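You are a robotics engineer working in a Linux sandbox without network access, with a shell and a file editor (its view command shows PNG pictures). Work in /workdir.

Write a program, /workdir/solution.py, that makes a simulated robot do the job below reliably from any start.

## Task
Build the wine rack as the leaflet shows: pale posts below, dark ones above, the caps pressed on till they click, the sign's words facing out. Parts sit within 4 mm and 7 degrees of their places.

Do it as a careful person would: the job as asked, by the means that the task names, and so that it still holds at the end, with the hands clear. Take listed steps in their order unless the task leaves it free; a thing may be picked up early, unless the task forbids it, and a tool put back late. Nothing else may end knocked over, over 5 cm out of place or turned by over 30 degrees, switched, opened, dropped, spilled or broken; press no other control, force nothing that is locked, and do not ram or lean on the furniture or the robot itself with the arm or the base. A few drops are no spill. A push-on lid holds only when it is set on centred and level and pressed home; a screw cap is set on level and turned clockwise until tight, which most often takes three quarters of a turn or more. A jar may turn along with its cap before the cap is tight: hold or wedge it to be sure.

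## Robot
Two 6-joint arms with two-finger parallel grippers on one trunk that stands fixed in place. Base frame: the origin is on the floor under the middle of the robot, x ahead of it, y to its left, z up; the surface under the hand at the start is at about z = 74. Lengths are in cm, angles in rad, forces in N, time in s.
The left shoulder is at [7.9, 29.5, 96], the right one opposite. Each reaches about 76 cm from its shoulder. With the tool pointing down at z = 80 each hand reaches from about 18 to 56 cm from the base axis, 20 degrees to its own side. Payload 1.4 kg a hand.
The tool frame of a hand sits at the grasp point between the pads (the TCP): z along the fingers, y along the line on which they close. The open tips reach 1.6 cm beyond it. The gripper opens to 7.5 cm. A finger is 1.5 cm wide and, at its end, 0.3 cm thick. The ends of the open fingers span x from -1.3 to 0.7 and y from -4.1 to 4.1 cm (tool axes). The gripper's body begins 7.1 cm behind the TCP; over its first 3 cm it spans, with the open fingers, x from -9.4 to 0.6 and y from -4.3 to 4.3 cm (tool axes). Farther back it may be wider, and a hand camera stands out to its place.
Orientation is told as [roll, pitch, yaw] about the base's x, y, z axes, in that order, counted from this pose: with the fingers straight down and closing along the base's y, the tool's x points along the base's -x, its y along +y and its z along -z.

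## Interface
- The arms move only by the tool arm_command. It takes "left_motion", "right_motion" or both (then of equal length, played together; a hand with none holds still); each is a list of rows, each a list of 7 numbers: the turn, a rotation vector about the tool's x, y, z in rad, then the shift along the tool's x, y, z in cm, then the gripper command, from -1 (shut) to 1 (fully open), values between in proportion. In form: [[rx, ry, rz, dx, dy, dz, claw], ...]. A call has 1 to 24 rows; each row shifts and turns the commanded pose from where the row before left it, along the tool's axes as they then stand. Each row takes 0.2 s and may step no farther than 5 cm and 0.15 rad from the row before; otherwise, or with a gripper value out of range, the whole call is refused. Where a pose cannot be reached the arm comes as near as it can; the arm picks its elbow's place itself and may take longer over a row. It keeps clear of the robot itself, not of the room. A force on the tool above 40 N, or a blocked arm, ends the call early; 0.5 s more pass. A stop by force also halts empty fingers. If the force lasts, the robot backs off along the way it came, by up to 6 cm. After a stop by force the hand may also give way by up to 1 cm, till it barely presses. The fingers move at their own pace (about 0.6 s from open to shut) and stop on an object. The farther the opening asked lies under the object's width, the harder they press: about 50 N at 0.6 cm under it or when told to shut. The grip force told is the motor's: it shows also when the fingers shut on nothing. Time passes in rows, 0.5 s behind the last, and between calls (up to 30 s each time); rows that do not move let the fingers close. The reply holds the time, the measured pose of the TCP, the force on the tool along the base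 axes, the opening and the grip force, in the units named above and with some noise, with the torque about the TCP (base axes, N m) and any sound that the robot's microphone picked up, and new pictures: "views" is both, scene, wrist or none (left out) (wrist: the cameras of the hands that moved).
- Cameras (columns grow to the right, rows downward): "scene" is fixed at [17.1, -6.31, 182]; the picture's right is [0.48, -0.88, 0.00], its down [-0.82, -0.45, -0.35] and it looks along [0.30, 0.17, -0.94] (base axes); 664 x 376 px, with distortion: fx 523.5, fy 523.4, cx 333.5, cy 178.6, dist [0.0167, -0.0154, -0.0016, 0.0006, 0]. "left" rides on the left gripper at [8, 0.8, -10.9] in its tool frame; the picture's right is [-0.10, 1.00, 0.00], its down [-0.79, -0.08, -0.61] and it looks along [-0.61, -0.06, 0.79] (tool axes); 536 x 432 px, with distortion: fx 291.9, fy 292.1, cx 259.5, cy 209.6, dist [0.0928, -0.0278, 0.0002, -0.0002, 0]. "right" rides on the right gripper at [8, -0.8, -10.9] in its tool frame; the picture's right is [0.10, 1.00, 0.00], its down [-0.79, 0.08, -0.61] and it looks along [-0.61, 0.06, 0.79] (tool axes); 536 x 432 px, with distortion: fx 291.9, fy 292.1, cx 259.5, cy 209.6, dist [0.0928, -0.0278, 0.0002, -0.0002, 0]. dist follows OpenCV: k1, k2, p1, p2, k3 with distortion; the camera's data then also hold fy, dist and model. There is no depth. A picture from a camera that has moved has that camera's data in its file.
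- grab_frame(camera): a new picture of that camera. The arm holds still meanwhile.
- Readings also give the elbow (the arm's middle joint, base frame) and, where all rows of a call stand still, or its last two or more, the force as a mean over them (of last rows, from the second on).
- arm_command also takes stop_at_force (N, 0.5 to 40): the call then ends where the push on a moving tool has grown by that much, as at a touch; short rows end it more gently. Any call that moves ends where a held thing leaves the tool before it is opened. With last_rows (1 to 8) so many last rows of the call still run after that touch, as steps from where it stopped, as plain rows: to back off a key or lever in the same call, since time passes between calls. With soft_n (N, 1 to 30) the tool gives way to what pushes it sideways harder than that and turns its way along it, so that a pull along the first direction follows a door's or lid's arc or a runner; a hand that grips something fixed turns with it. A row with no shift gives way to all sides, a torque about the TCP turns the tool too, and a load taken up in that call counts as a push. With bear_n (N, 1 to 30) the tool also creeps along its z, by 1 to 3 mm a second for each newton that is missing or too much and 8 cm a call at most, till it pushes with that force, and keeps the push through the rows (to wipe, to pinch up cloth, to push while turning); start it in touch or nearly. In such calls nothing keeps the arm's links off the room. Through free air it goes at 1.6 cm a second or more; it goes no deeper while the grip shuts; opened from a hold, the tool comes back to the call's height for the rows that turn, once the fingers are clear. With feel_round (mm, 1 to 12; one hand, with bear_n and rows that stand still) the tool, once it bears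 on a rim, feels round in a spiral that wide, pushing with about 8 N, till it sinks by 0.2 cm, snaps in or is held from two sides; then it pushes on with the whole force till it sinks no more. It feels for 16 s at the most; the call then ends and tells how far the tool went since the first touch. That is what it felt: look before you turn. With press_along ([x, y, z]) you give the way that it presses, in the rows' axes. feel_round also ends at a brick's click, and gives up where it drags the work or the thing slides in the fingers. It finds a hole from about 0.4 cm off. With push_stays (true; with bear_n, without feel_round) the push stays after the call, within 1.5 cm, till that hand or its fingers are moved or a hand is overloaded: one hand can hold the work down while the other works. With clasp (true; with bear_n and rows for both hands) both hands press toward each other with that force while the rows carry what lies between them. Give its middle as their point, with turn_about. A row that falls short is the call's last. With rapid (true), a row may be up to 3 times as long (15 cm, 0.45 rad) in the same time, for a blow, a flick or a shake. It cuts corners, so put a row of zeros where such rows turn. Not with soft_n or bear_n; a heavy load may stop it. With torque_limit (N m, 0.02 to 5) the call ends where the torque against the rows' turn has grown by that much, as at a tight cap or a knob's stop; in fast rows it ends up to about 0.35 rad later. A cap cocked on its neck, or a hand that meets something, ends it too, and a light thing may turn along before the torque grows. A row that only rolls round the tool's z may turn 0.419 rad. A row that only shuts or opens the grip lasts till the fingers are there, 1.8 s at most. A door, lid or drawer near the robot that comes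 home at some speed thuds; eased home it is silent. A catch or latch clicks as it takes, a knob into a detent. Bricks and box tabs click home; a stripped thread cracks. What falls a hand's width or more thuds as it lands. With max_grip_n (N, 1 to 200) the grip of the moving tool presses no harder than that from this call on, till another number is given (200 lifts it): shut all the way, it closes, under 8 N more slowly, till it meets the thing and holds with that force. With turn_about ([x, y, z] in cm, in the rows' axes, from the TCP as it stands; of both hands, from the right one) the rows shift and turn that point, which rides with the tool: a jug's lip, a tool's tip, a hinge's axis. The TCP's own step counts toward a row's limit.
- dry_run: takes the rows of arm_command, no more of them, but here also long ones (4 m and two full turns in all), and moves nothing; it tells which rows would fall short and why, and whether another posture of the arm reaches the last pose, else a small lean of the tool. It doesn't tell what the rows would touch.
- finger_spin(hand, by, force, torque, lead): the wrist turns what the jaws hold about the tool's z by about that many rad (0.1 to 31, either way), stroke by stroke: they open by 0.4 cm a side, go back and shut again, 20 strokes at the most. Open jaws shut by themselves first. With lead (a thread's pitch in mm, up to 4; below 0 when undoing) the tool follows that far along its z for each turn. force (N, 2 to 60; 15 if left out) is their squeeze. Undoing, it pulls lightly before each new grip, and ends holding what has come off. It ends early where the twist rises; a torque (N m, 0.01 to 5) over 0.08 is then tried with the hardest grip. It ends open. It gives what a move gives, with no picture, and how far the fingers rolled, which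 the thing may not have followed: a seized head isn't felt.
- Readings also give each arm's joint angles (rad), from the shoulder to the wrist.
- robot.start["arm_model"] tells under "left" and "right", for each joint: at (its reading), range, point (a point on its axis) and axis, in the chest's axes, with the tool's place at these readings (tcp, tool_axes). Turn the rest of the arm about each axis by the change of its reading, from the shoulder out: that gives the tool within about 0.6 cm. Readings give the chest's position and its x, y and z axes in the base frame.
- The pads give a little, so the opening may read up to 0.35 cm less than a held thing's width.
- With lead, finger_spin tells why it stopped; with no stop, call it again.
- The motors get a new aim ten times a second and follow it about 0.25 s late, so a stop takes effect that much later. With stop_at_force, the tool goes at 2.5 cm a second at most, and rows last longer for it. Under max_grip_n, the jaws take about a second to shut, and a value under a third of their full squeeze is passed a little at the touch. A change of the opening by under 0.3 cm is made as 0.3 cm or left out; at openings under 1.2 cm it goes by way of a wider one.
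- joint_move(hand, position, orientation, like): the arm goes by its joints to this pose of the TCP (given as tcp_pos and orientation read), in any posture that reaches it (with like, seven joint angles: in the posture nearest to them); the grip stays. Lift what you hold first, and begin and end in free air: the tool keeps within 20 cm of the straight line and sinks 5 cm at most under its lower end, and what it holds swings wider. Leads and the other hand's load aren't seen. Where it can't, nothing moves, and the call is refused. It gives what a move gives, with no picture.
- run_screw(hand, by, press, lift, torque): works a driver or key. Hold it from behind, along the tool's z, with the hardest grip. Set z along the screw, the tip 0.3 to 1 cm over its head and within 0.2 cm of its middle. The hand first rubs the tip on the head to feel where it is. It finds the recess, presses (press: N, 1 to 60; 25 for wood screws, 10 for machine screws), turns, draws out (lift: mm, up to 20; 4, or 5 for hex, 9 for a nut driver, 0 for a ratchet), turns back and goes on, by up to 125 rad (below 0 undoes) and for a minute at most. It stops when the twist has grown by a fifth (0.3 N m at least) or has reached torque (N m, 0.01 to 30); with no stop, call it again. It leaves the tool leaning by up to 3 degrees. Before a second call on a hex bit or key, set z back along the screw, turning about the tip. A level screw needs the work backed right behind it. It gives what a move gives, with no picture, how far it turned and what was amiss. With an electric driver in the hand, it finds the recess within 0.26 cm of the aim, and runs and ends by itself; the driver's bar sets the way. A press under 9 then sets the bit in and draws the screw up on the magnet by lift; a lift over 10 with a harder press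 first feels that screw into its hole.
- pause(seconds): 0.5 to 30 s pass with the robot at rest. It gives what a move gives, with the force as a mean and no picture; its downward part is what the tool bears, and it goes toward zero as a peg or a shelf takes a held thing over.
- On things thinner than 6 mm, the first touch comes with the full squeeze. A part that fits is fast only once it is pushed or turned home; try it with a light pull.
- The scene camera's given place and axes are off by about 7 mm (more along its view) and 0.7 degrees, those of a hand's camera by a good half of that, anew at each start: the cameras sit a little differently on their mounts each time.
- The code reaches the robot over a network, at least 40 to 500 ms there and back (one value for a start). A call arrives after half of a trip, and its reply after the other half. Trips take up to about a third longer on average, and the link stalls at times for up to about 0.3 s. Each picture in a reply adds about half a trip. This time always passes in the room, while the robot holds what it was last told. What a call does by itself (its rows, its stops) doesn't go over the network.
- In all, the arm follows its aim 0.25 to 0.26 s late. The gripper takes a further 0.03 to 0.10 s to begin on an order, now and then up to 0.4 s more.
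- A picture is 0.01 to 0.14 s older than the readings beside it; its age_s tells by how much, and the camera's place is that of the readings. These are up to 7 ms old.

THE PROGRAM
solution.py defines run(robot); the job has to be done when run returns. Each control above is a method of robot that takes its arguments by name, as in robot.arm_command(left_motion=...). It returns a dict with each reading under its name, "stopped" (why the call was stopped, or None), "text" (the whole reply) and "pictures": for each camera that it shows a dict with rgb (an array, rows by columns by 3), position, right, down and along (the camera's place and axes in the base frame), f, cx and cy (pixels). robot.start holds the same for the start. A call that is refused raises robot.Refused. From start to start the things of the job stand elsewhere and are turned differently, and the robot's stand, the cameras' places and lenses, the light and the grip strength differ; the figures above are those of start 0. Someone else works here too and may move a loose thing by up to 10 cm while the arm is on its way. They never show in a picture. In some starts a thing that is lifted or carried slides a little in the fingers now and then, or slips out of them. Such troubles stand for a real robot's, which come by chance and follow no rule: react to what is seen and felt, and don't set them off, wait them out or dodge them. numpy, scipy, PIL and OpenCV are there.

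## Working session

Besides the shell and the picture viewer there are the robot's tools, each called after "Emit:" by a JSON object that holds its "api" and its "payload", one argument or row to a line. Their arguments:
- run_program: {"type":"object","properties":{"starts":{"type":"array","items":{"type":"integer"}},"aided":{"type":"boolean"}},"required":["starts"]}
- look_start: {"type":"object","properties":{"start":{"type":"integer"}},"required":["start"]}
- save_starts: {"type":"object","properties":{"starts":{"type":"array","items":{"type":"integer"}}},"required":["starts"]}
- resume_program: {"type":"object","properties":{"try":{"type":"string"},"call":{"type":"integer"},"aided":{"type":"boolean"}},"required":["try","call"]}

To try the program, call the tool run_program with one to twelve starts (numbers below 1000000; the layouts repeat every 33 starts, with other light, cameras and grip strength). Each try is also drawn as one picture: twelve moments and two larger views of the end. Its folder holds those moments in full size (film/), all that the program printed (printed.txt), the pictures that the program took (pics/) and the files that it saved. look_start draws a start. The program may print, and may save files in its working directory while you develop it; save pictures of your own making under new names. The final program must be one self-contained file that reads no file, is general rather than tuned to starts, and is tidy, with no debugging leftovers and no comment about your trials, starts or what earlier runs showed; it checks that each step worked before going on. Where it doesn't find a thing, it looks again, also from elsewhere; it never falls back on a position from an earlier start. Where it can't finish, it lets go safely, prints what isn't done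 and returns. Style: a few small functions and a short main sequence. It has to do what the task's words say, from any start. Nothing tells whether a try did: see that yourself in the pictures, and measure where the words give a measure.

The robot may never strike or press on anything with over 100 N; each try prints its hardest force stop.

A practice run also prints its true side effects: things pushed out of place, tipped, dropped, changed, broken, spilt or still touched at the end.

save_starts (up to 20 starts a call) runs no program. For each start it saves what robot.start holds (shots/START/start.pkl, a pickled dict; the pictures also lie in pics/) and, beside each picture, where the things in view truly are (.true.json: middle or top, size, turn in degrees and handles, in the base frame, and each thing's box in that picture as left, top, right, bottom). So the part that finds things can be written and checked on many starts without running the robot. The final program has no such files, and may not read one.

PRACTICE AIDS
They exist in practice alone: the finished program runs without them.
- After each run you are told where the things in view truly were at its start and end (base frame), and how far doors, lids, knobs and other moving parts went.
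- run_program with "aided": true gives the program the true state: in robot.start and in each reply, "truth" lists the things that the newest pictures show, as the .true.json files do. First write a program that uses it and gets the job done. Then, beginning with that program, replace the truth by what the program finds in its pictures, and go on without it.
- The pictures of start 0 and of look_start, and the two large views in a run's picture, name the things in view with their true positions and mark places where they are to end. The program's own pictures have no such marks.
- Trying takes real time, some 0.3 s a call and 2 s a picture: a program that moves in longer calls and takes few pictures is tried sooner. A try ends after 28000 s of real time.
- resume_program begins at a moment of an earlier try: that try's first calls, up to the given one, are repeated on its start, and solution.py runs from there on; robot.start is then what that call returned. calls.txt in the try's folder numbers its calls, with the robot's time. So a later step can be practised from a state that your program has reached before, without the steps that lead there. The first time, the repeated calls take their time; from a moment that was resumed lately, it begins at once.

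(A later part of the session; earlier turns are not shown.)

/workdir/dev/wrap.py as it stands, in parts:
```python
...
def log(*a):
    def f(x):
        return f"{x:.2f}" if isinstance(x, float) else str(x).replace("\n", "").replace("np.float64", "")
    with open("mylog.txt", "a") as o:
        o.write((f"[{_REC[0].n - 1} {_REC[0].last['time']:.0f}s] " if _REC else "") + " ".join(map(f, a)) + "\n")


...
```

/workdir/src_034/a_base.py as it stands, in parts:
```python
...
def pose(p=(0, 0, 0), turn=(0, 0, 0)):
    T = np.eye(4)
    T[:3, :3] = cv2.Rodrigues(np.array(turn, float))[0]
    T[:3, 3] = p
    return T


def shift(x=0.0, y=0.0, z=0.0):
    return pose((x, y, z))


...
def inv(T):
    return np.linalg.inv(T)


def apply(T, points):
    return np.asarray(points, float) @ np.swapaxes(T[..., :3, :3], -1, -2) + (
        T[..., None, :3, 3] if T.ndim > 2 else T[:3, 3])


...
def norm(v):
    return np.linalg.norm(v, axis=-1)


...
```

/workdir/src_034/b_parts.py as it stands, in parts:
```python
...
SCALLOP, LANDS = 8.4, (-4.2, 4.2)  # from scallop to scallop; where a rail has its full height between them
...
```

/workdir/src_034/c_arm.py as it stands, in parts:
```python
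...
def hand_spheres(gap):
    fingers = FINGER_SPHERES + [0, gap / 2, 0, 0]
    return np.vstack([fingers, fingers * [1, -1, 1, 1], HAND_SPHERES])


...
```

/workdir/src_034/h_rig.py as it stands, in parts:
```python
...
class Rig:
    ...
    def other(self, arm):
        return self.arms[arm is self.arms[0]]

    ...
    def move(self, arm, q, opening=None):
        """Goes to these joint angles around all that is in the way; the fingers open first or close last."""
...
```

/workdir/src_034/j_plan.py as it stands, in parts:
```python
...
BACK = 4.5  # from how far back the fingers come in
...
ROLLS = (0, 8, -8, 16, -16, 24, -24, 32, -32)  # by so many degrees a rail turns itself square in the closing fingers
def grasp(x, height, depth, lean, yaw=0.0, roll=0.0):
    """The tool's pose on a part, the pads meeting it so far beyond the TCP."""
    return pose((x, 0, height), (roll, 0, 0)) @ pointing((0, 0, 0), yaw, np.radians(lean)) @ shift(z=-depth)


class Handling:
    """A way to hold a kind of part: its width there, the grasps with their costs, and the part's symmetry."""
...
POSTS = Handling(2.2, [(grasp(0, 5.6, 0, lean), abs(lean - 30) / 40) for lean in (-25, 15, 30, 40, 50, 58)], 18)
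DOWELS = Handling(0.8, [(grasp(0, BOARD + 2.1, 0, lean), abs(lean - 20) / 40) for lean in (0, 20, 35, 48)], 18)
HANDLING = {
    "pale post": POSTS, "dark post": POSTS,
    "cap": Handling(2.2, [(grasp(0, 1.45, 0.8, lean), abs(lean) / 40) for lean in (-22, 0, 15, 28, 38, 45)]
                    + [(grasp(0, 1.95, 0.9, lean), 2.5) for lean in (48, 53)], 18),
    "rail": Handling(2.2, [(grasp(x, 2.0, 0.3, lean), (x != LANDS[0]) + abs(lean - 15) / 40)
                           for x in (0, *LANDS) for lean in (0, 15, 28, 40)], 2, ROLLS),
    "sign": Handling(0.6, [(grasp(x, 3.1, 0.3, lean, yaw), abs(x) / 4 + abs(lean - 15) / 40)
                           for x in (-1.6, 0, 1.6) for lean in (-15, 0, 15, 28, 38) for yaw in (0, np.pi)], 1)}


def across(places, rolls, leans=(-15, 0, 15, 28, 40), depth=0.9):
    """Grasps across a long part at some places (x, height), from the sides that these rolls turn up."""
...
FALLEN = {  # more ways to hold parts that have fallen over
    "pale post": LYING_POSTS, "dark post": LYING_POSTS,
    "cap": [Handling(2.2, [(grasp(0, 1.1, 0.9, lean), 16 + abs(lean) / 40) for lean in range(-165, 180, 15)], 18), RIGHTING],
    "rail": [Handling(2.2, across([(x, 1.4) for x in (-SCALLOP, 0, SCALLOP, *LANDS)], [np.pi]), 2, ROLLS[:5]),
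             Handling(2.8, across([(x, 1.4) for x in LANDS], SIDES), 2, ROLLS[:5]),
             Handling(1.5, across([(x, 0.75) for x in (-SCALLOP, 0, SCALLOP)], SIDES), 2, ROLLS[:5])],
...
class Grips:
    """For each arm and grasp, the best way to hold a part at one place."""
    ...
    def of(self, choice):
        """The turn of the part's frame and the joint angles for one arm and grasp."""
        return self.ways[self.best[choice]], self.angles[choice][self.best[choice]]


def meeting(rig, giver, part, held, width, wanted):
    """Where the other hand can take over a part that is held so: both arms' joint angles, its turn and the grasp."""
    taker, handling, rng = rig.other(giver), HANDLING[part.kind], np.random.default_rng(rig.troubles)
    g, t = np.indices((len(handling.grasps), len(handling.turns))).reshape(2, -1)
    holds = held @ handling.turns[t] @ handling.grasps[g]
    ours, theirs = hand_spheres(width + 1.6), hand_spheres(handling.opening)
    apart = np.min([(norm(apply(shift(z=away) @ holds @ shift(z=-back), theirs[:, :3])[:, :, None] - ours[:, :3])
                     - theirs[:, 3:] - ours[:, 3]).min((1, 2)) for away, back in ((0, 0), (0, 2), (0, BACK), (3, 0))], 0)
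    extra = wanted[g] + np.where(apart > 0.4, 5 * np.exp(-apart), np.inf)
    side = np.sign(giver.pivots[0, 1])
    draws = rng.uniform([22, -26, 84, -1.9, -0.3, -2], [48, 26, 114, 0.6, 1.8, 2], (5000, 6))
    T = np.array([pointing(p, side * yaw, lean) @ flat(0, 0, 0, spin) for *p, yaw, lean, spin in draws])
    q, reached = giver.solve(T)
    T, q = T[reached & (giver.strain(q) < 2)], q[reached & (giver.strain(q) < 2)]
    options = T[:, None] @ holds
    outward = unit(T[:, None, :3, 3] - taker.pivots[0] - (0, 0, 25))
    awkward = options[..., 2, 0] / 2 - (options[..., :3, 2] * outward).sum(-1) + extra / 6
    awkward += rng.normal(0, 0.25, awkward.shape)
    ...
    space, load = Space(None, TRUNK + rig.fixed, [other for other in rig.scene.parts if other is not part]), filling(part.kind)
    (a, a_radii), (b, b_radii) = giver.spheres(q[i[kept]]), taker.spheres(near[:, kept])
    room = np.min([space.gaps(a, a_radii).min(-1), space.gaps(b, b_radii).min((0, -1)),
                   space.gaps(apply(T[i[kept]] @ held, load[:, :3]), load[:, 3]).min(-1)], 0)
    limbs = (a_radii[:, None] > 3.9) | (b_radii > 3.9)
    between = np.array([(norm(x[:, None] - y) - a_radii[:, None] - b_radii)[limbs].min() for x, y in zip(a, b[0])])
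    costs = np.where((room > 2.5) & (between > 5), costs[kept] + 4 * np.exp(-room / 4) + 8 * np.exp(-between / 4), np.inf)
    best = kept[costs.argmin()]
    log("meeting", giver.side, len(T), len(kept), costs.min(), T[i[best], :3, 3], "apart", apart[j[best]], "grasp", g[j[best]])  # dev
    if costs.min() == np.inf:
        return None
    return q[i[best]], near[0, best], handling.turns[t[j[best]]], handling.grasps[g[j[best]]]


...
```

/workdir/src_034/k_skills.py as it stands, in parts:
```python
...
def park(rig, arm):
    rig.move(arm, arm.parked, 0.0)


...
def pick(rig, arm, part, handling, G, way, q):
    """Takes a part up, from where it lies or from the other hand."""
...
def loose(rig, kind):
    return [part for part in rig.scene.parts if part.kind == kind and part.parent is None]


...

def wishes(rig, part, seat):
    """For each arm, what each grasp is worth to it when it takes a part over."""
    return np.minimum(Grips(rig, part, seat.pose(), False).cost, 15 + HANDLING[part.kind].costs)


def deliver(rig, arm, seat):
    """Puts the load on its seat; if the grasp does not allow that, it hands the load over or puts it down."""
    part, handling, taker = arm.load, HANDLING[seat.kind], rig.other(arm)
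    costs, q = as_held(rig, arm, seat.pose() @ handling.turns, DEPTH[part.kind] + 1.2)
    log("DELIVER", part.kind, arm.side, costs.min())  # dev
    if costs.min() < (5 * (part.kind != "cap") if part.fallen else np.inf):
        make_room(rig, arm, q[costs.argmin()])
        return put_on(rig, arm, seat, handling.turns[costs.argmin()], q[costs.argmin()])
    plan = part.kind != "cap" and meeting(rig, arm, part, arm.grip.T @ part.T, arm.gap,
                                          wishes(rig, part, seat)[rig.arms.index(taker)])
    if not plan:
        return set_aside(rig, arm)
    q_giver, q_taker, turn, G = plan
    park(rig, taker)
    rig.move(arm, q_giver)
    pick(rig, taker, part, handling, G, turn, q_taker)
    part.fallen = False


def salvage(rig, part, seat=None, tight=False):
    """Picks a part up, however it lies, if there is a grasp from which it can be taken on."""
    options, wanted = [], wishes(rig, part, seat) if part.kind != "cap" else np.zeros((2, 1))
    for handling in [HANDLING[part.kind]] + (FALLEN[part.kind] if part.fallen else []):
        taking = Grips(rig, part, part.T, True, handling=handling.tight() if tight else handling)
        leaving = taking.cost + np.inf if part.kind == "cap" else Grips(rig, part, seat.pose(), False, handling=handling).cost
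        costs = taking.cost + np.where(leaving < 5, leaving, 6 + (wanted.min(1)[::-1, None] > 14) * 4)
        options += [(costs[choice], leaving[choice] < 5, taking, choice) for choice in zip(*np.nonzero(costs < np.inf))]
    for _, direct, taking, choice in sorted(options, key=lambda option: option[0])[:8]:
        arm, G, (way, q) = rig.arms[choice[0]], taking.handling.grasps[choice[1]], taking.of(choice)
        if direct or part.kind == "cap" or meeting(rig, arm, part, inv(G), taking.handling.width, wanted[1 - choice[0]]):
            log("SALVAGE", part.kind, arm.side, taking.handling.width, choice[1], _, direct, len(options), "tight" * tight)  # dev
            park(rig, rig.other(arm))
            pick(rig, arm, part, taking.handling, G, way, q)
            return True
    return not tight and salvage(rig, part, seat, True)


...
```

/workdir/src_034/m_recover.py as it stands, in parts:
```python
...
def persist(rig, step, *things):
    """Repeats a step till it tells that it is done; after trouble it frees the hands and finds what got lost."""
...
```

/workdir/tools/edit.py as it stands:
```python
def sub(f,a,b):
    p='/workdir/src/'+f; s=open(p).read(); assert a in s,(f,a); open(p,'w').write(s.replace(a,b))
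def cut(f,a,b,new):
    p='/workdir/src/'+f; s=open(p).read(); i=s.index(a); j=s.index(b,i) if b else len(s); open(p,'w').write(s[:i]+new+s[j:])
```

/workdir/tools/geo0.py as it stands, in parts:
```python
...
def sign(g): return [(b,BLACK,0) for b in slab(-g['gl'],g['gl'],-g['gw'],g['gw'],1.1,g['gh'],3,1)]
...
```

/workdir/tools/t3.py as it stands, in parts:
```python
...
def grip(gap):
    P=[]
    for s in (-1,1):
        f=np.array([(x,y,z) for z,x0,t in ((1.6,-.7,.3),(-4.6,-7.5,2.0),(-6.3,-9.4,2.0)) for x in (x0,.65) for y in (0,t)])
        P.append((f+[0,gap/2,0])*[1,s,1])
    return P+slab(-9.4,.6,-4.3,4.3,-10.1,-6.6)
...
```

View /workdir/view/a.png

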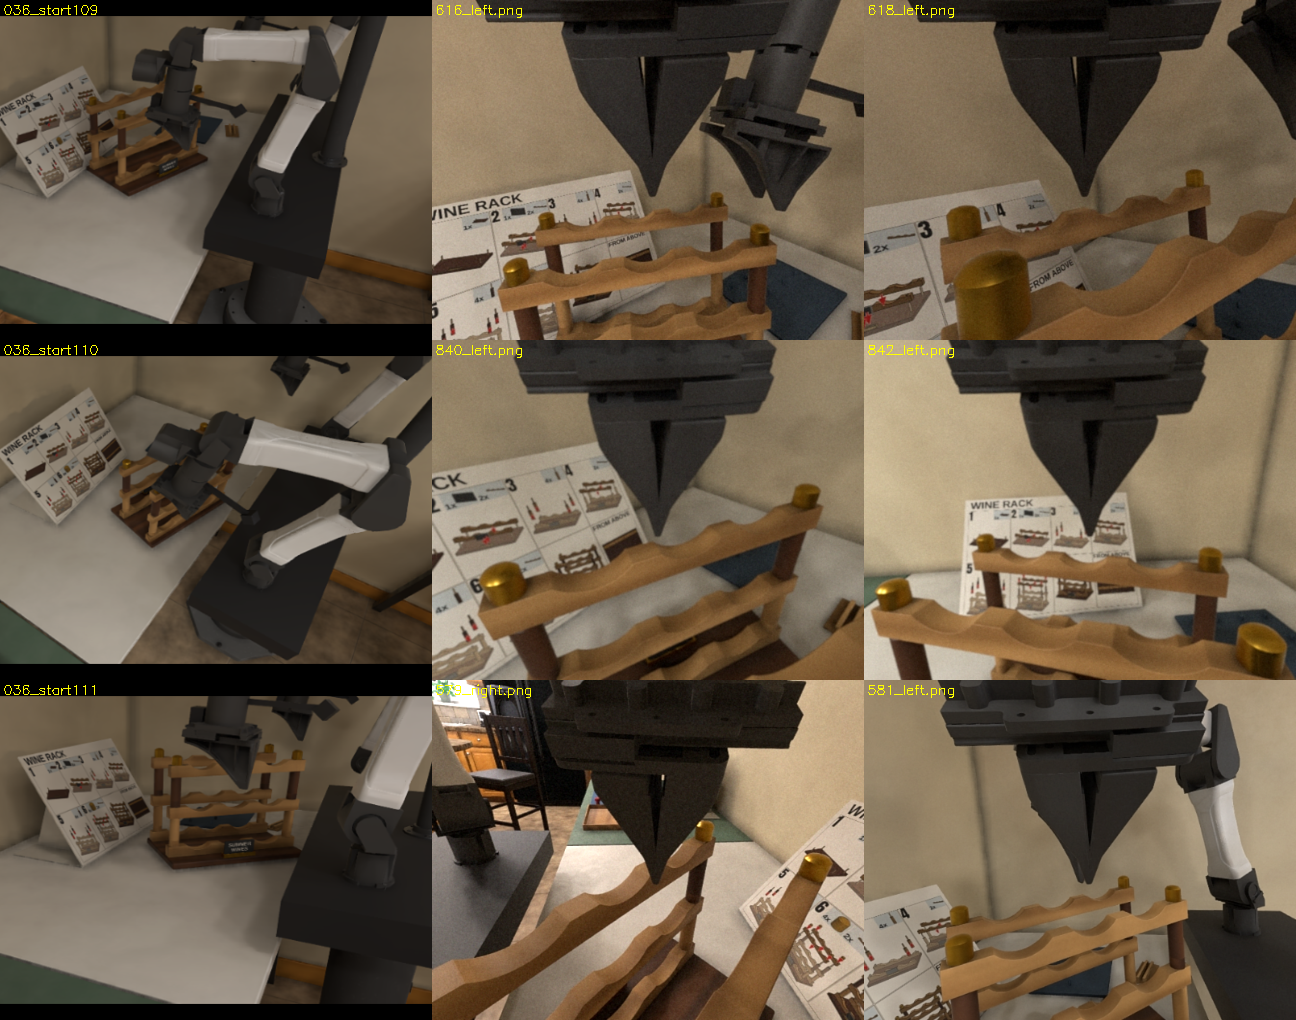

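```bash
cd /workdir; cat src/m_recover.py src/z_main.py; cat tools/fake.py; cat tools/edit.py; grep -n "LANDS\|SCALLOP" src/a_base.py src/b_parts.py
```

```text
# ---------------------------------------------------------------- getting over trouble

PATIENCE = 8  # so many troubles are borne in one step


def views_around(rig, points, square_to=None):
    """Views of some points, each from another side."""
    eyes = []
    while True:
        options = [(*viewpoint(rig, arm, points, square_to, eyes), arm) for arm in rig.arms]
        _, q, arm = min(options, key=lambda option: option[0])
        make_room(rig, arm, q)
        rig.move(arm, q, 0.0)
        rig.look(arm)
        eyes.append(rig.seen[0].T)
        yield rig.seen[0]


def inspect(rig, points, count):
    return list(itertools.islice(views_around(rig, points), count))


def read_sign(rig, sign, views):
    """Makes out which way the sign's words face, if need be by looks at its sides."""
    sides = views_around(rig, apply(sign.T, sign.shape.middles), heading(sign.T))
    for needed in (1.0, 0.8, 0.6, 0.4):
        if lettered(views, sign.T)[1] < needed:
            views = views + [next(sides)]
    sign.T = lettered(views, sign.T)[0]
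    rig.scene.doubt(sign, 0.2 * RESTING)


def examine(rig, part, views, point, paint):
    """Takes a close look at a sighting, and enters the lost part there if it matches."""
    others = [other for other in rig.scene.parts if norm(other.world()[:2, 3] - point[:2]) < 30 and other.parent is not part]
    corners = np.array(list(itertools.product(*zip(part.shape.points.min(0), part.shape.points.max(0)))))
    space = Space(None, [TOP], others)
    T = Traces(views, part.kind).poses(point, paint, space)[0][1]
    views += inspect(rig, apply(T, 1.2 * corners), 3)
    poses = Traces(views, part.kind).poses(point, paint, space)
    near = sorted(views, key=lambda view: norm(view.T[:3, 3] - point)
                  + norm(view.camera.project(view.T, point)[0] - (260, 130)) / 8)[:4]
    matched, T = best_match(rig.scene.parts, near, part.kind, [T for score, T in poses[:12] if score > poses[0][0] - 0.15])
    log("EXAMINED", part.kind, matched, apply(T, part.shape.middle), "x", T[:3, 0], "z", T[:3, 2])  # dev
    if matched < (0.5 if part.kind == "sign" else 0.33):
        return False
    rig.missing.remove(part)
    T = lettered(views, T)[0] if part.kind == "sign" else T
    T = T @ flat(0, 0, 0, np.pi) if part is rig.base and T[:2, 0] @ part.T[:2, 0] < 0 else T
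    level = ground(rig, T) if part.kind != "mat" else flat(*T[:2, 3], TABLE, heading(T))
    propped = others and Space(None, [], others).gaps(apply(T, part.shape.points)).min() < 0.7
    standing = norm(apply(T, corners) - apply(level, corners)).max() < (0.6 if propped else 1.2) or part.kind not in FALLEN
    set_down(rig, part, level if standing else T, 0.2)
    part.fallen = not standing
    rig.scene.loosen(part, np.array([0.15, 0.15, 0.15, 0.01, 0.01, 0.01]) * part.fallen)
    if part.kind == "sign" and standing:
        read_sign(rig, part, views)
    return True


def survey(rig):
    """Finds all parts, and takes a closer look at the sign and at caps that may lie on their sides."""
    rig.forget()
    views = take_stock(rig, tour(rig))
    tally = fit_each(rig, views)
    for sign in loose(rig, "sign"):
        read_sign(rig, sign, views)
    for cap in loose(rig, "cap"):
        if share(tally, cap) < 0.77:
            mislay(rig, cap)
            fit_each(rig, views)
            examine(rig, cap, list(views), cap.T[:3, 3] + cap.shape.middle, BRASS)
    search(rig)
    return True


def search(rig):
    """Looks for the lost parts, first around where they last were and then all over the table."""
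    front, right, _ = rig.edges
    around, views, tried = [part.T[:2, 3] for part in rig.missing if part.T[0, 3]], [], []
    for part in rig.scene.parts:
        if part.parent is None and any(norm(part.T[:2, 3] - place) < 25 for place in around):
            rig.scene.shake(part, 0.4)
    for x, y in around + [(front + dx, right + dy) for dy in (16, 44, 72, 100) for dx in (14, 40)]:
        if rig.missing:
            points = np.array([(x + dx, y + dy, TABLE + 2) for dx in (-13, 0, 13) for dy in (-16, 0, 16)])
            views = views[-6:] + inspect(rig, points, 2)
            tally = fit_each(rig, views)
            for part in [part for part in rig.scene.parts if part.kind in FALLEN and part.parent is None]:
                if is_gone(tally, part):
                    log("GONE", part.kind, part.T[:3, 3], tally[part])  # dev
                    mislay(rig, part)
        for part in list(rig.missing):
            fit_each(rig, views)
            for point, paint in itertools.islice(Traces(views, part.kind).sightings(rig.edges, rig.base), 2):
                if not any(kind == part.kind and norm(point - place) < 4 for kind, place in tried):
                    if examine(rig, part, views, point, paint):
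                        break
                    tried.append((part.kind, point))


def free_hands(rig):
    """Draws the hands back from the parts, and notes what they have lost."""
    rig.relax(*rig.arms)
    for arm in sorted(rig.arms, key=lambda arm: arm.load is not None):
        part = arm.load
        for below in rig.scene.parts:
            below.under = [other for other in below.under if other is not part]
        if part and arm.gap < 0.3:
            arm.load = None
            mislay(rig, part)
        elif part:
            rig.lift_clear(arm)
        elif arm.gap > arm.opening + 0.3 or rig.workspace(arm).gaps(*arm.spheres(arm.q)).min() < 1:
            rig.set_fingers(min(7.5, max(arm.opening, arm.gap + 1.6)), arm)
            with contextlib.suppress(Trouble):
                rig.withdraw(arm, back=6.5)
    for arm in sorted(rig.arms, key=lambda arm: -arm.world()[2, 3] + 20 * rig.whim(None)):
        with contextlib.suppress(Trouble):
            if not arm.load:
                park(rig, arm)


def persist(rig, step, *things):
    """Repeats a step till it tells that it is done; after trouble it frees the hands and finds what got lost."""
    rig.troubles, trouble, searched = 0, None, list(rig.missing)
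    for _ in range(24):
        try:
            if trouble:
                free_hands(rig)
            lost = rig.missing != searched or trouble and rig.missing
            for arm in rig.arms:
                if arm.load and (lost or step is not bring or trouble and rig.troubles % 2 == 0 and arm.load.kind != "sign"):
                    set_aside(rig, arm)
            if lost:
                search(rig)
            trouble, searched = None, list(rig.missing)
            if step(rig, *things):
                return
        except MISHAPS as error:
            log("TROUBLE", error, "" if isinstance(error, Trouble) else "CRASH " + __import__("traceback").format_exc())  # dev
            trouble, rig.troubles = error, rig.troubles + 1
            if rig.troubles == PATIENCE:
                break
    raise trouble or Trouble("a step makes no headway")
# ---------------------------------------------------------------- the job


def leaflet(rig):
    """The seats in the leaflet's order, step by step."""
    steps = [[Seat(rig, "sign")]]
    for level, kind in enumerate(("pale post", "dark post", "cap")):
        steps.append([Seat(rig, "rail", ((-SPAN, y), (SPAN, y)), level) for y in ROWS])
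        steps.append([Seat(rig, kind, (corner,), level) for corner in CORNERS])
    return steps


def prepare(rig):
    """Finds the parts, and lays them out so that the hands reach them all."""
    if RESUME: return  # dev
    for step in (survey, right_caps, arrange):
        persist(rig, step)


def build(rig):
    """Fills the seats, in each step the far ones first."""
    for step in rig.steps:
        if step[0].kind == "rail":
            persist(rig, right_caps)
            persist(rig, deal_caps)
        for seat in sorted(step, key=lambda seat: -norm(seat.pose()[:2, 3] - (6, -20))):
            checkpoint(rig)  # dev
            persist(rig, bring, seat)


def look_over(rig):
    """Looks from two sides at the parts that nothing holds down; a seat whose part does not show counts as empty."""
    seats = rig.steps[0] + rig.steps[-2] + rig.steps[-1]
    tally = fit_each(rig, inspect(rig, np.array([seat.pose()[:3, 3] for seat in seats]), 2))
    log("LOOKED", [(seat.kind[0], *tally.get(seat.part, (0, 0))) for seat in seats if share(tally, seat.part) < 0.5])  # dev
    for seat in seats:
        seat.part = None if is_gone(tally, seat.part) else seat.part


def retire(rig):
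    """Puts down what the hands still hold, and takes them clear of the rack."""
    with contextlib.suppress(*MISHAPS):
        free_hands(rig)
    for arm in rig.arms:
        with contextlib.suppress(*MISHAPS):
            if arm.load:
                set_aside(rig, arm)
                park(rig, arm)
    rig.look(*rig.arms)  # dev


def run(robot):
    robot = Recorder(robot)  # dev
    rig = Rig(robot)
    rig.steps = leaflet(rig)
    rig = resumed(RESUME) if RESUME else rig  # dev
    try:
        prepare(rig)
        build(rig)
        look_over(rig)
    except MISHAPS as trouble:
        print("Stopped:", trouble)
    retire(rig)
    empty = [str(seat) for seat in sum(rig.steps, []) if not seat.part]
    print("Not done: " + ", ".join(empty) if empty else "The rack is built.")
# planning test with a perfect robot and perfect perception
import sys; sys.path.insert(0,'/workdir/tools')
from lib import *
import lib,types
class Fake(Rig):
    def play(self,paths,rest=1,**o):
        for arm,path in paths.items():
            self.rows=getattr(self,'rows',0)+len(arm.rows(path)[0])+rest+3
            arm.aim=arm.q=path[-1]
            arm.gap=arm.opening if arm.opening>0 else arm.gap if arm.load else self.width or .8
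        self.sounds='click' if any(a.load and a.load.kind=='cap' for a in self.arms) else ''
    def align(self,arm): arm.astray=False
    tally={}
    def look(self,*a,**k): return {p:np.array([100,90]) for p in self.scene.parts}
ERRS=np.array([.01,.02,.025,.03,.03,.03])
def _search(rig):
    for p in list(rig.missing): rig.missing.remove(p); set_down(rig,p,ground(rig,p.T),.1)
lib.search=_search
def make(s):
    D=pickle.load(open(f'/workdir/view/layout{s}.pkl','rb')); rig=Fake(types.SimpleNamespace(start=start(s))); rig.width=0
    for k,T in D['parts']: set_down(rig,rig.base if k=='base' else Part(k,T),flat(*T[:2,3],74 if k=='base' else T[2,3],heading(T)),.1)
    if os.environ.get('ERR'):
        rng=np.random.default_rng(s+100*int(os.environ['ERR']))
        E=np.load('/workdir/view/errors.npy')
        for i,a in enumerate(rig.arms): a.errors=E[2*rng.integers(len(E)//2)+i].copy()
    rig.edges=D['edges']; rig.fixed=room(rig.edges)
    for arm,(x,y,z,yaw,lean) in zip(rig.arms,TOUR[-1]): arm.aim=arm.q=arm.solve(pointing((x,y,z),*np.radians([yaw,lean])))[0]; arm.opening=arm.gap=0
    return rig
if __name__=='__main__':
    verbose='-v' in sys.argv
    def lg(*a):
        if verbose and a[0] in('CARRY','viewpoint','move','BASE','vp') or a[0]=='TROUBLE' and str(a[1]) not in seen and not seen.add(str(a[1])): print(*[f'{x:.1f}' if isinstance(x,float) else x for x in a])
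        if a[0] in('SALVAGE','DELIVER','meeting','ASIDE'): print(' ',*a)
        if a[0]=='SALVAGE': rig.width=a[3]
        if a[0]=='DELIVER': rig.width=HANDLING[a[1]].width
        if a[0]=='CARRY': rig.width=HANDLING[a[1]].width; carries.append(a[1][0]+a[5][0].upper()+'%.0f'%(a[-1]+a[-2]))
    lib.log=lg; lib.FRICTION*=0; lib.STIFFNESS*=1e6; lib.checkpoint=lambda r:None; lib.survey=lambda *a:True
    for s in [int(a) for a in sys.argv[1:] if a[0]!='-']:
        rig=make(s); t=time.time(); carries=[]; seen=set()
        try: rig.steps=leaflet(rig); lib.RESUME=None; prepare(rig); build(rig); r="ok"
        except Trouble as e:
            r=str(e); pickle.dump([(p.kind,p.world(),p.parent is None) for p in rig.scene.parts],open(f'/workdir/view/fail{s}.pkl','wb'))
            seat=next((x for st in rig.steps for x in st if x.part is None),None)
            for seat in [x for st in rig.steps for x in st if x.part is None and x.kind==seat.kind and x.level==seat.level] if loose(rig,seat.kind) else []:
                print('  seat',seat.pose()[:3,3],Grips(rig,loose(rig,seat.kind)[0],seat.pose(),False).cost.min(1))
            for p in loose(rig,seat.kind): print('  part',p.T[:3,3],'%.0f'%np.degrees(heading(p.T)),Grips(rig,p,p.T,True).cost.min(1),len(free_spots(rig,p)),rig.edges[0].round())
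        print(s,r,len(carries),' '.join(carries),'%.0fs'%(time.time()-t),'sim %.0fs'%(rig.rows*.2 if hasattr(rig,'rows') else 0),flush=True)
def sub(f,a,b):
    p='/workdir/src/'+f; s=open(p).read(); assert a in s,(f,a); open(p,'w').write(s.replace(a,b))
def cut(f,a,b,new):
    p='/workdir/src/'+f; s=open(p).read(); i=s.index(a); j=s.index(b,i) if b else len(s); open(p,'w').write(s[:i]+new+s[j:])
src/b_parts.py:9:SCALLOP, LANDS = 8.4, (-4.2, 4.2)  # from scallop to scallop; where a rail has its full height between them
src/b_parts.py:46:    xs = np.r_[-15.6, -12.4, u - SCALLOP, u, u + SCALLOP, 12.4, 15.6]
```

```bash
cd /workdir/tools; cat > /tmp/e1.py <<'EOF'
import sys; sys.path.insert(0,'/workdir/tools')
from edit import *
sub('j_plan.py','''HANDLING = {
    "pale post": POSTS''','''RAIL_GRASPS = [(grasp(x, 2.0, 0.3, lean), (x != LANDS[0]) + abs(lean - 15) / 40) for x in (0, *LANDS) for lean in (0, 15, 28, 40)]
END_GRASPS = [(grasp(x, 2.0, 0.3, lean), abs(x) / 2) for x, leans in
              ((-SCALLOP, (28, 40)), (-12.4, (0, 15, 28, 40)), (12.4, (-15, 0))) for lean in leans]
HANDLING = {
    "pale post": POSTS''')
sub('j_plan.py','''    "rail": Handling(2.2, [(grasp(x, 2.0, 0.3, lean), (x != LANDS[0]) + abs(lean - 15) / 40)
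                           for x in (0, *LANDS) for lean in (0, 15, 28, 40)], 2, ROLLS),
''','''    "rail": Handling(2.2, RAIL_GRASPS, 2, ROLLS),
''')
sub('j_plan.py','''for yaw in (0, np.pi)], 1)}

''','''for yaw in (0, np.pi)], 1)}
PASSING = {**HANDLING, "rail": Handling(2.2, RAIL_GRASPS + END_GRASPS, 2, ROLLS)}  # also grasps that leave room for a second hand

''')
cut('j_plan.py','def meeting(','    side = np.sign(giver','''def crowding(held, width, handling):
    """What it costs, for each grasp and turn, to put a second hand on a part that is held so."""
    holds = held @ handling.turns @ handling.grasps[:, None]
    ours, theirs = hand_spheres(width + 1.6), hand_spheres(handling.opening)
    apart = np.min([(norm(apply(shift(z=away) @ holds @ shift(z=-back), theirs[:, :3])[..., None, :] - ours[:, :3])
                     - theirs[:, 3:] - ours[:, 3]).min((-2, -1)) for away, back in ((0, 0), (0, 2), (0, BACK), (3, 0))], 0)
    return np.where(apart > 0.4, 5 * np.exp(-apart), np.inf)


def meeting(rig, giver, part, held, width, wanted):
    """Where the other hand can take over a part that is held so: both arms' joint angles, its turn and the grasp."""
    taker, handling, rng = rig.other(giver), PASSING[part.kind], np.random.default_rng(rig.troubles)
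    g, t = np.indices((len(handling.grasps), len(handling.turns))).reshape(2, -1)
    holds, extra = held @ handling.turns[t] @ handling.grasps[g], wanted[g] + crowding(held, width, handling).ravel()
''')
sub('j_plan.py','''"apart", apart[j[best]], "grasp"''','''"extra", extra[j[best]], "grasp"''')
cut('k_skills.py','def wishes(','def deliver','''def wishes(rig, part, seat):
    """For each arm, what each grasp is worth to it when it takes a part over: to seat it, or else to hand it back."""
    handling = PASSING[part.kind]
    back = np.array([min(crowding(inv(G), handling.width, handling).min(), 8) for G in handling.grasps])
    return np.minimum(Grips(rig, part, seat.pose(), False, handling=handling).cost, 15 + back + handling.costs / 2)


''')
sub('k_skills.py','part, handling, taker = arm.load, HANDLING[seat.kind], rig.other(arm)','part, handling, taker = arm.load, PASSING[seat.kind], rig.other(arm)')
sub('k_skills.py','for handling in [HANDLING[part.kind]] + (FALLEN','for handling in [PASSING[part.kind]] + (FALLEN')
EOF
python3 /tmp/e1.py; cat lib.py | head -30; grep -n "def apply" -A6 ../src/a_base.py; OMP_NUM_THREADS=1 timeout 500 python3 t41.py
```

```text
import glob,pickle,sys,os,time,json
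for _f in sorted(glob.glob('/workdir/src/*.py')): exec(compile(open(_f).read(),_f,'exec'))
def log(*a): print(*a)
sys.path.insert(0,'/workdir/tools')
from mont import mont
np.set_printoptions(precision=2,suppress=True,linewidth=170)
def load(run,pics=True):
    d=f'/workdir/runs/{run}'; L=[]
    with open(d+'/log.pkl','rb') as f:
        while True:
            try: n,name,kw,r=pickle.load(f)
            except EOFError: break
            r['pictures']={c:{**p,'rgb':cv2.imread(d+'/'+p['file'])[...,::-1].copy()} for c,p in r['pics'].items()} if pics else {}
            r.update(n=n,call=name,kw=kw); L.append(r)
    return L
def start(s): return pickle.load(open(f'/workdir/shots/{s}/start.pkl','rb'))
def draw(v,z=1,gain=1.3):
    im=cv2.resize(np.clip(v.rgb[...,::-1]*gain,0,255).astype(np.uint8),None,fx=z,fy=z,interpolation=cv2.INTER_CUBIC)
    e=getattr(v,'edges',None)
    if e is not None:
        px=e.place()[0]; m=e.misses()[0]
        for q,d,g in zip(px,m,e.good): cv2.circle(im,tuple(np.round((q+.5)*z-.5).astype(int).tolist()),1,(255,0,0) if not g else (0,255,0) if abs(d)<1 else (0,0,255),-1)
    return im
KIND={'rack base':'base','scalloped rail':'rail','pale post':'pale post','dark post':'dark post','slate sign':'sign','brass cap':'cap'}
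def truths(L):
    T={}
    for d in L:
        for t in d.get('truth') or []:
            if t['name'] in KIND: T[(t['name'],tuple(np.round(t['centre'][:2])))]=(KIND[t['name']],flat(*t['centre'][:2],t['foot_top_z'][0],np.radians(t['yaw'])))
    return list(T.values())
56:def apply(T, points):
57-    return np.asarray(points, float) @ np.swapaxes(T[..., :3, :3], -1, -2) + (
58-        T[..., None, :3, 3] if T.ndim > 2 else T[:3, 3])
59-
60-
61-def rotation_vector(R):
62-    v = (R[..., [2, 0, 1], [1, 2, 0]] - R[..., [1, 2, 0], [2, 0, 1]]) / 2
14 the rail at (-14.0, 7.35) of level 3 (np.float64(16.800000000000008), np.float64(-43.200000000000074), np.float64(69.19999999999953)) [34.41  5.85 96.2 ]
 take
[[  inf   inf   inf   inf   inf   inf   inf   inf   inf   inf   inf   inf]
 [ 2.31  5.71 12.18   inf  3.3   9.3    inf   inf  1.83  2.6   8.16 16.56]]
leave
[[ inf 0.86 0.92  inf  inf 0.23 0.4  1.08  inf  inf 0.74 1.89]
 [ inf  inf  inf  inf  inf  inf  inf  inf  inf  inf  inf  inf]]
   meeting right 1728 268 9.5 [ 41.45 -21.49  96.78] extra 5.9 grasp 17
   SALVAGE rail right 2.2 8 7.8 False 10 
   DELIVER rail right inf
   meeting right 1728 268 9.5 [ 41.45 -21.49  96.78] extra 5.9 grasp 17
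   DELIVER rail left 2.5
ok
12s
14 the rail at (-14.0, 7.35) of level 3 (np.float64(16.800000000000008), np.float64(-43.200000000000074), np.float64(69.19999999999953)) [34.41  5.85 96.2 ]
 take
[[ inf  inf  inf  inf  inf  inf  inf  inf  inf  inf  inf  inf]
 [2.42 4.54  inf  inf 3.    inf  inf  inf 2.07 2.6  6.94  inf]]
leave
[[ inf 0.86 0.92  inf  inf 0.23 0.4  1.08  inf  inf 0.74 1.89]
 [ inf  inf  inf  inf  inf  inf  inf  inf  inf  inf  inf  inf]]
   meeting right 1728 268 9.5 [ 41.45 -21.49  96.78] extra 5.9 grasp 17
   SALVAGE rail right 2.2 8 8.1 False 7 
   DELIVER rail right inf
   meeting right 1728 268 9.5 [ 41.45 -21.49  96.78] extra 5.9 grasp 17
   DELIVER rail left 2.5
ok
17s
7 the rail at (-14.0, -4.65) of level 2 (np.float64(16.800000000000008), np.float64(-43.200000000000074), np.float64(69.19999999999953)) [38.64 17.08 86.  ]
 take
[[ inf  inf  inf  inf  inf  inf  inf  inf  inf  inf  inf  inf]
 [2.42 4.54  inf  inf 3.    inf  inf  inf 2.07 2.6  6.94  inf]]
leave
[[0.82 0.73 1.83  inf 0.34 0.63 3.17  inf 1.05 0.59 1.04 3.32]
 [ inf  inf  inf  inf  inf  inf  inf  inf  inf  inf  inf  inf]]
   meeting right 1728 268 21.7 [ 36.19 -22.3   94.64] extra 18.4 grasp 17
   SALVAGE rail right 2.2 8 8.1 False 7 
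   DELIVER rail right inf
   meeting right 1728 268 21.7 [ 36.19 -22.3   94.64] extra 18.4 grasp 17
   DELIVER rail left inf
   meeting left 1807 600 17.1 [39.43 25.55 94.37] extra 15.2 grasp 6
   DELIVER rail right inf
   meeting right 1728 600 11.1 [35.63 13.54 91.44] extra 8.3 grasp 15
   DELIVER rail left 5.2
ok
27s
```

```bash
cd /workdir; cat dev/drop.py; cat tools/build.py; cat tools/sum.sh; sed -n 1,60p dev/wrap.py
```

```text
# practice only: lets a carried part fall on purpose, to exercise the recovery code
_move = Rig.move
_D = {"rng": None, "last": None, "count": 0}
def _dropping(self, arm, q, opening=None):
    if _D["rng"] is None:
        _D["rng"] = np.random.default_rng(int(self.robot.start["pictures"]["left"]["rgb"].sum()))
    rng = _D["rng"]
    if arm.load and arm.load is not _D["last"]:
        _D["last"] = arm.load
        if _D["count"] < 4 and rng.random() < {"sign": 0.4, "cap": 0.22}.get(arm.load.kind, 0.17):
            _D["count"] += 1
            way = np.array([arm.q] + self.space(arm).route(q))
            s = np.r_[0, np.cumsum(norm(np.diff(way, axis=0)))]
            t = s[-1] * rng.uniform(0.05, 0.9)
            stops = [w for w, u in zip(way[1:], s[1:]) if u < t] + [np.array([np.interp(t, s, way[:, j]) for j in range(6)])]
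            self.play({arm: arm.led([stop for stop in stops for _ in range(2)])})
            log("DROP", arm.load.kind, arm.load.world()[:3, 3])
            self.set_fingers(arm.gap + 1.2, arm)
            self.set_fingers(0.0, arm)
            self.halt("dropped by the harness")
    return _move(self, arm, q, opening)
Rig.move = _dropping
import sys,glob
# build.py            -> final solution.py from src/ (lines ending in "# dev" dropped)
# build.py dev [x.py] -> src/ + dev/wrap.py (+ x.py)
dev=len(sys.argv)>1
parts=[open(f).read().rstrip('\n')+'\n' for f in sorted(glob.glob('/workdir/src/*.py'))]
if dev: parts+=[open('/workdir/dev/wrap.py').read()]+[open('/workdir/'+f).read() for f in sys.argv[1:] if f.endswith('.py')]
if dev: parts.append('run = guarded(run)\nRESUME = %r\n'%next(('/workdir/'+f for f in sys.argv[1:] if f.endswith('.pkl')),None))
else: parts=[''.join(l for l in p.splitlines(True) if not l.rstrip().endswith('# dev')) for p in parts]
out='/workdir/solution.py'
open(out,'w').write('\n\n'.join(parts))
compile(open(out).read(),out,'exec'); print('built',sum(p.count('\n') for p in parts),'lines')
#!/bin/bash
for d in runs/$1_*; do echo "== $d probes $(grep -c PROBE $d/mylog.txt) seated $(grep -c SEATED $d/mylog.txt) clicks $(grep -c 'click grip' $d/mylog.txt)"; grep -E "TROUBLE|CRASH|SEEK|SALVAGE|NUDGE|ASIDE|LOOKED|GONE|EXAMINED|DROP" $d/mylog.txt | grep -vF "LOOKED [('s', 0, 0)]" | sed -E 's/ +/ /g; s/\[ /[/g' | cut -c1-${2:-120}; done
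# ---------------------------------------------------------------- development only
import pickle as _pickle, time as _time, traceback as _tb


class Recorder:
    def __init__(s, robot):
        s.robot, s.start, s.Refused, s.n, s.truth = robot, robot.start, robot.Refused, 0, {}
        s.out = open("log.pkl", "wb")
        s.save("start", {}, robot.start)

    def save(s, name, kw, reply):
        d = {k: v for k, v in reply.items() if k != "pictures"}
        d["pics"] = {}
        for c, p in (reply.get("pictures") or {}).items():
            f = f"my{s.n:03d}_{c}.png"
            cv2.imwrite(f, p["rgb"][..., ::-1])
            d["pics"][c] = {**{k: v for k, v in p.items() if k != "rgb"}, "file": f}
        s.last = reply if 'time' in reply else s.last
        _pickle.dump((s.n, name, kw, d), s.out)
        s.out.flush()
        s.n += 1

    def __getattr__(s, name):
        def call(**kw):
            reply = getattr(s.robot, name)(**kw)
            s.save(name, kw, reply)
            return reply
        return call


np.set_printoptions(precision=2, suppress=True, linewidth=200)
_REC = []
_old_init = Recorder.__init__
def _init(s, robot):
    _old_init(s, robot); _REC.append(s)
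Recorder.__init__ = _init


def log(*a):
    def f(x):
        return f"{x:.2f}" if isinstance(x, float) else str(x).replace("\n", "").replace("np.float64", "")
    with open("mylog.txt", "a") as o:
        o.write((f"[{_REC[0].n - 1} {_REC[0].last['time']:.0f}s] " if _REC else "") + " ".join(map(f, a)) + "\n")


def snap(rig, tally):
    n = _REC[0].n - 1
    for v in rig.seen:
        im = np.clip(v.rgb[..., ::-1] * 1.25, 0, 255).astype(np.uint8)
        e = getattr(v, "edges", None)
        if e is not None:
            for q, d, g in zip(e.place()[0], e.misses()[0], e.good):
                cv2.circle(im, tuple(np.round(q).astype(int).tolist()), 1, (255, 0, 0) if not g else (0, 255, 0) if abs(d) < 1.5 else (0, 0, 255), -1)
        cv2.imwrite(f"fit{n:03d}_{v.camera.parent.side}.jpg", im)
    with open("est.pkl", "ab") as o:
        _pickle.dump((n, [(p.kind, p.world(), "loose" if p.parent is None else "seated" if p.parent is rig.base else "held", tally.get(p)) for p in rig.scene.parts],
                      [(a.errors.copy(), a.camera.T.copy(), a.bias.copy()) for a in rig.arms]), o)


class _Pickler(_pickle.Pickler):
```

```bash
cd /workdir; cat > dev/passing.py <<'EOF'
# practice only: every rail goes through a handover to an end grasp
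_fetch = fetch
def fetch(rig, seat):
    if seat.kind == "rail" and not getattr(seat, "forced", 0):
        seat.forced = 1
        part = sorted(loose(rig, "rail"), key=lambda part: part.T[0, 3])[0]
        taking, wanted = Grips(rig, part, part.T, True), wishes(rig, part, seat)
        wanted[:, :12] = np.inf
        wanted[:, 12:14] += 3
        for choice in sorted(zip(*np.nonzero(taking.cost < np.inf)), key=lambda c: taking.cost[c])[:8]:
            arm, G, (way, q) = rig.arms[choice[0]], taking.handling.grasps[choice[1]], taking.of(choice)
            if meeting(rig, arm, part, inv(G), 2.2, wanted[1 - choice[0]]):
                taker = rig.other(arm)
                park(rig, taker)
                pick(rig, arm, part, taking.handling, G, way, q)
                plan = meeting(rig, arm, part, arm.grip.T @ part.T, arm.gap, wanted[1 - choice[0]])
                if plan:
                    log("FORCED", arm.side, choice[1], plan[3][:3, 3])
                    rig.move(arm, plan[0])
                    pick(rig, taker, part, PASSING["rail"], plan[3], plan[2], plan[1])
                return
    return _fetch(rig, seat)
EOF
cat > dev/short.py <<'EOF'
_leaflet = leaflet
def build(rig):
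    for step in rig.steps[:2]:
        if step[0].kind == "rail":
            persist(rig, right_caps)
            persist(rig, deal_caps)
        for seat in sorted(step, key=lambda seat: -norm(seat.pose()[:2, 3] - (6, -20))):
            persist(rig, bring, seat)
def look_over(rig): pass
EOF
python3 tools/build.py dev dev/passing.py dev/short.py
```

```text
built 2521 lines
```

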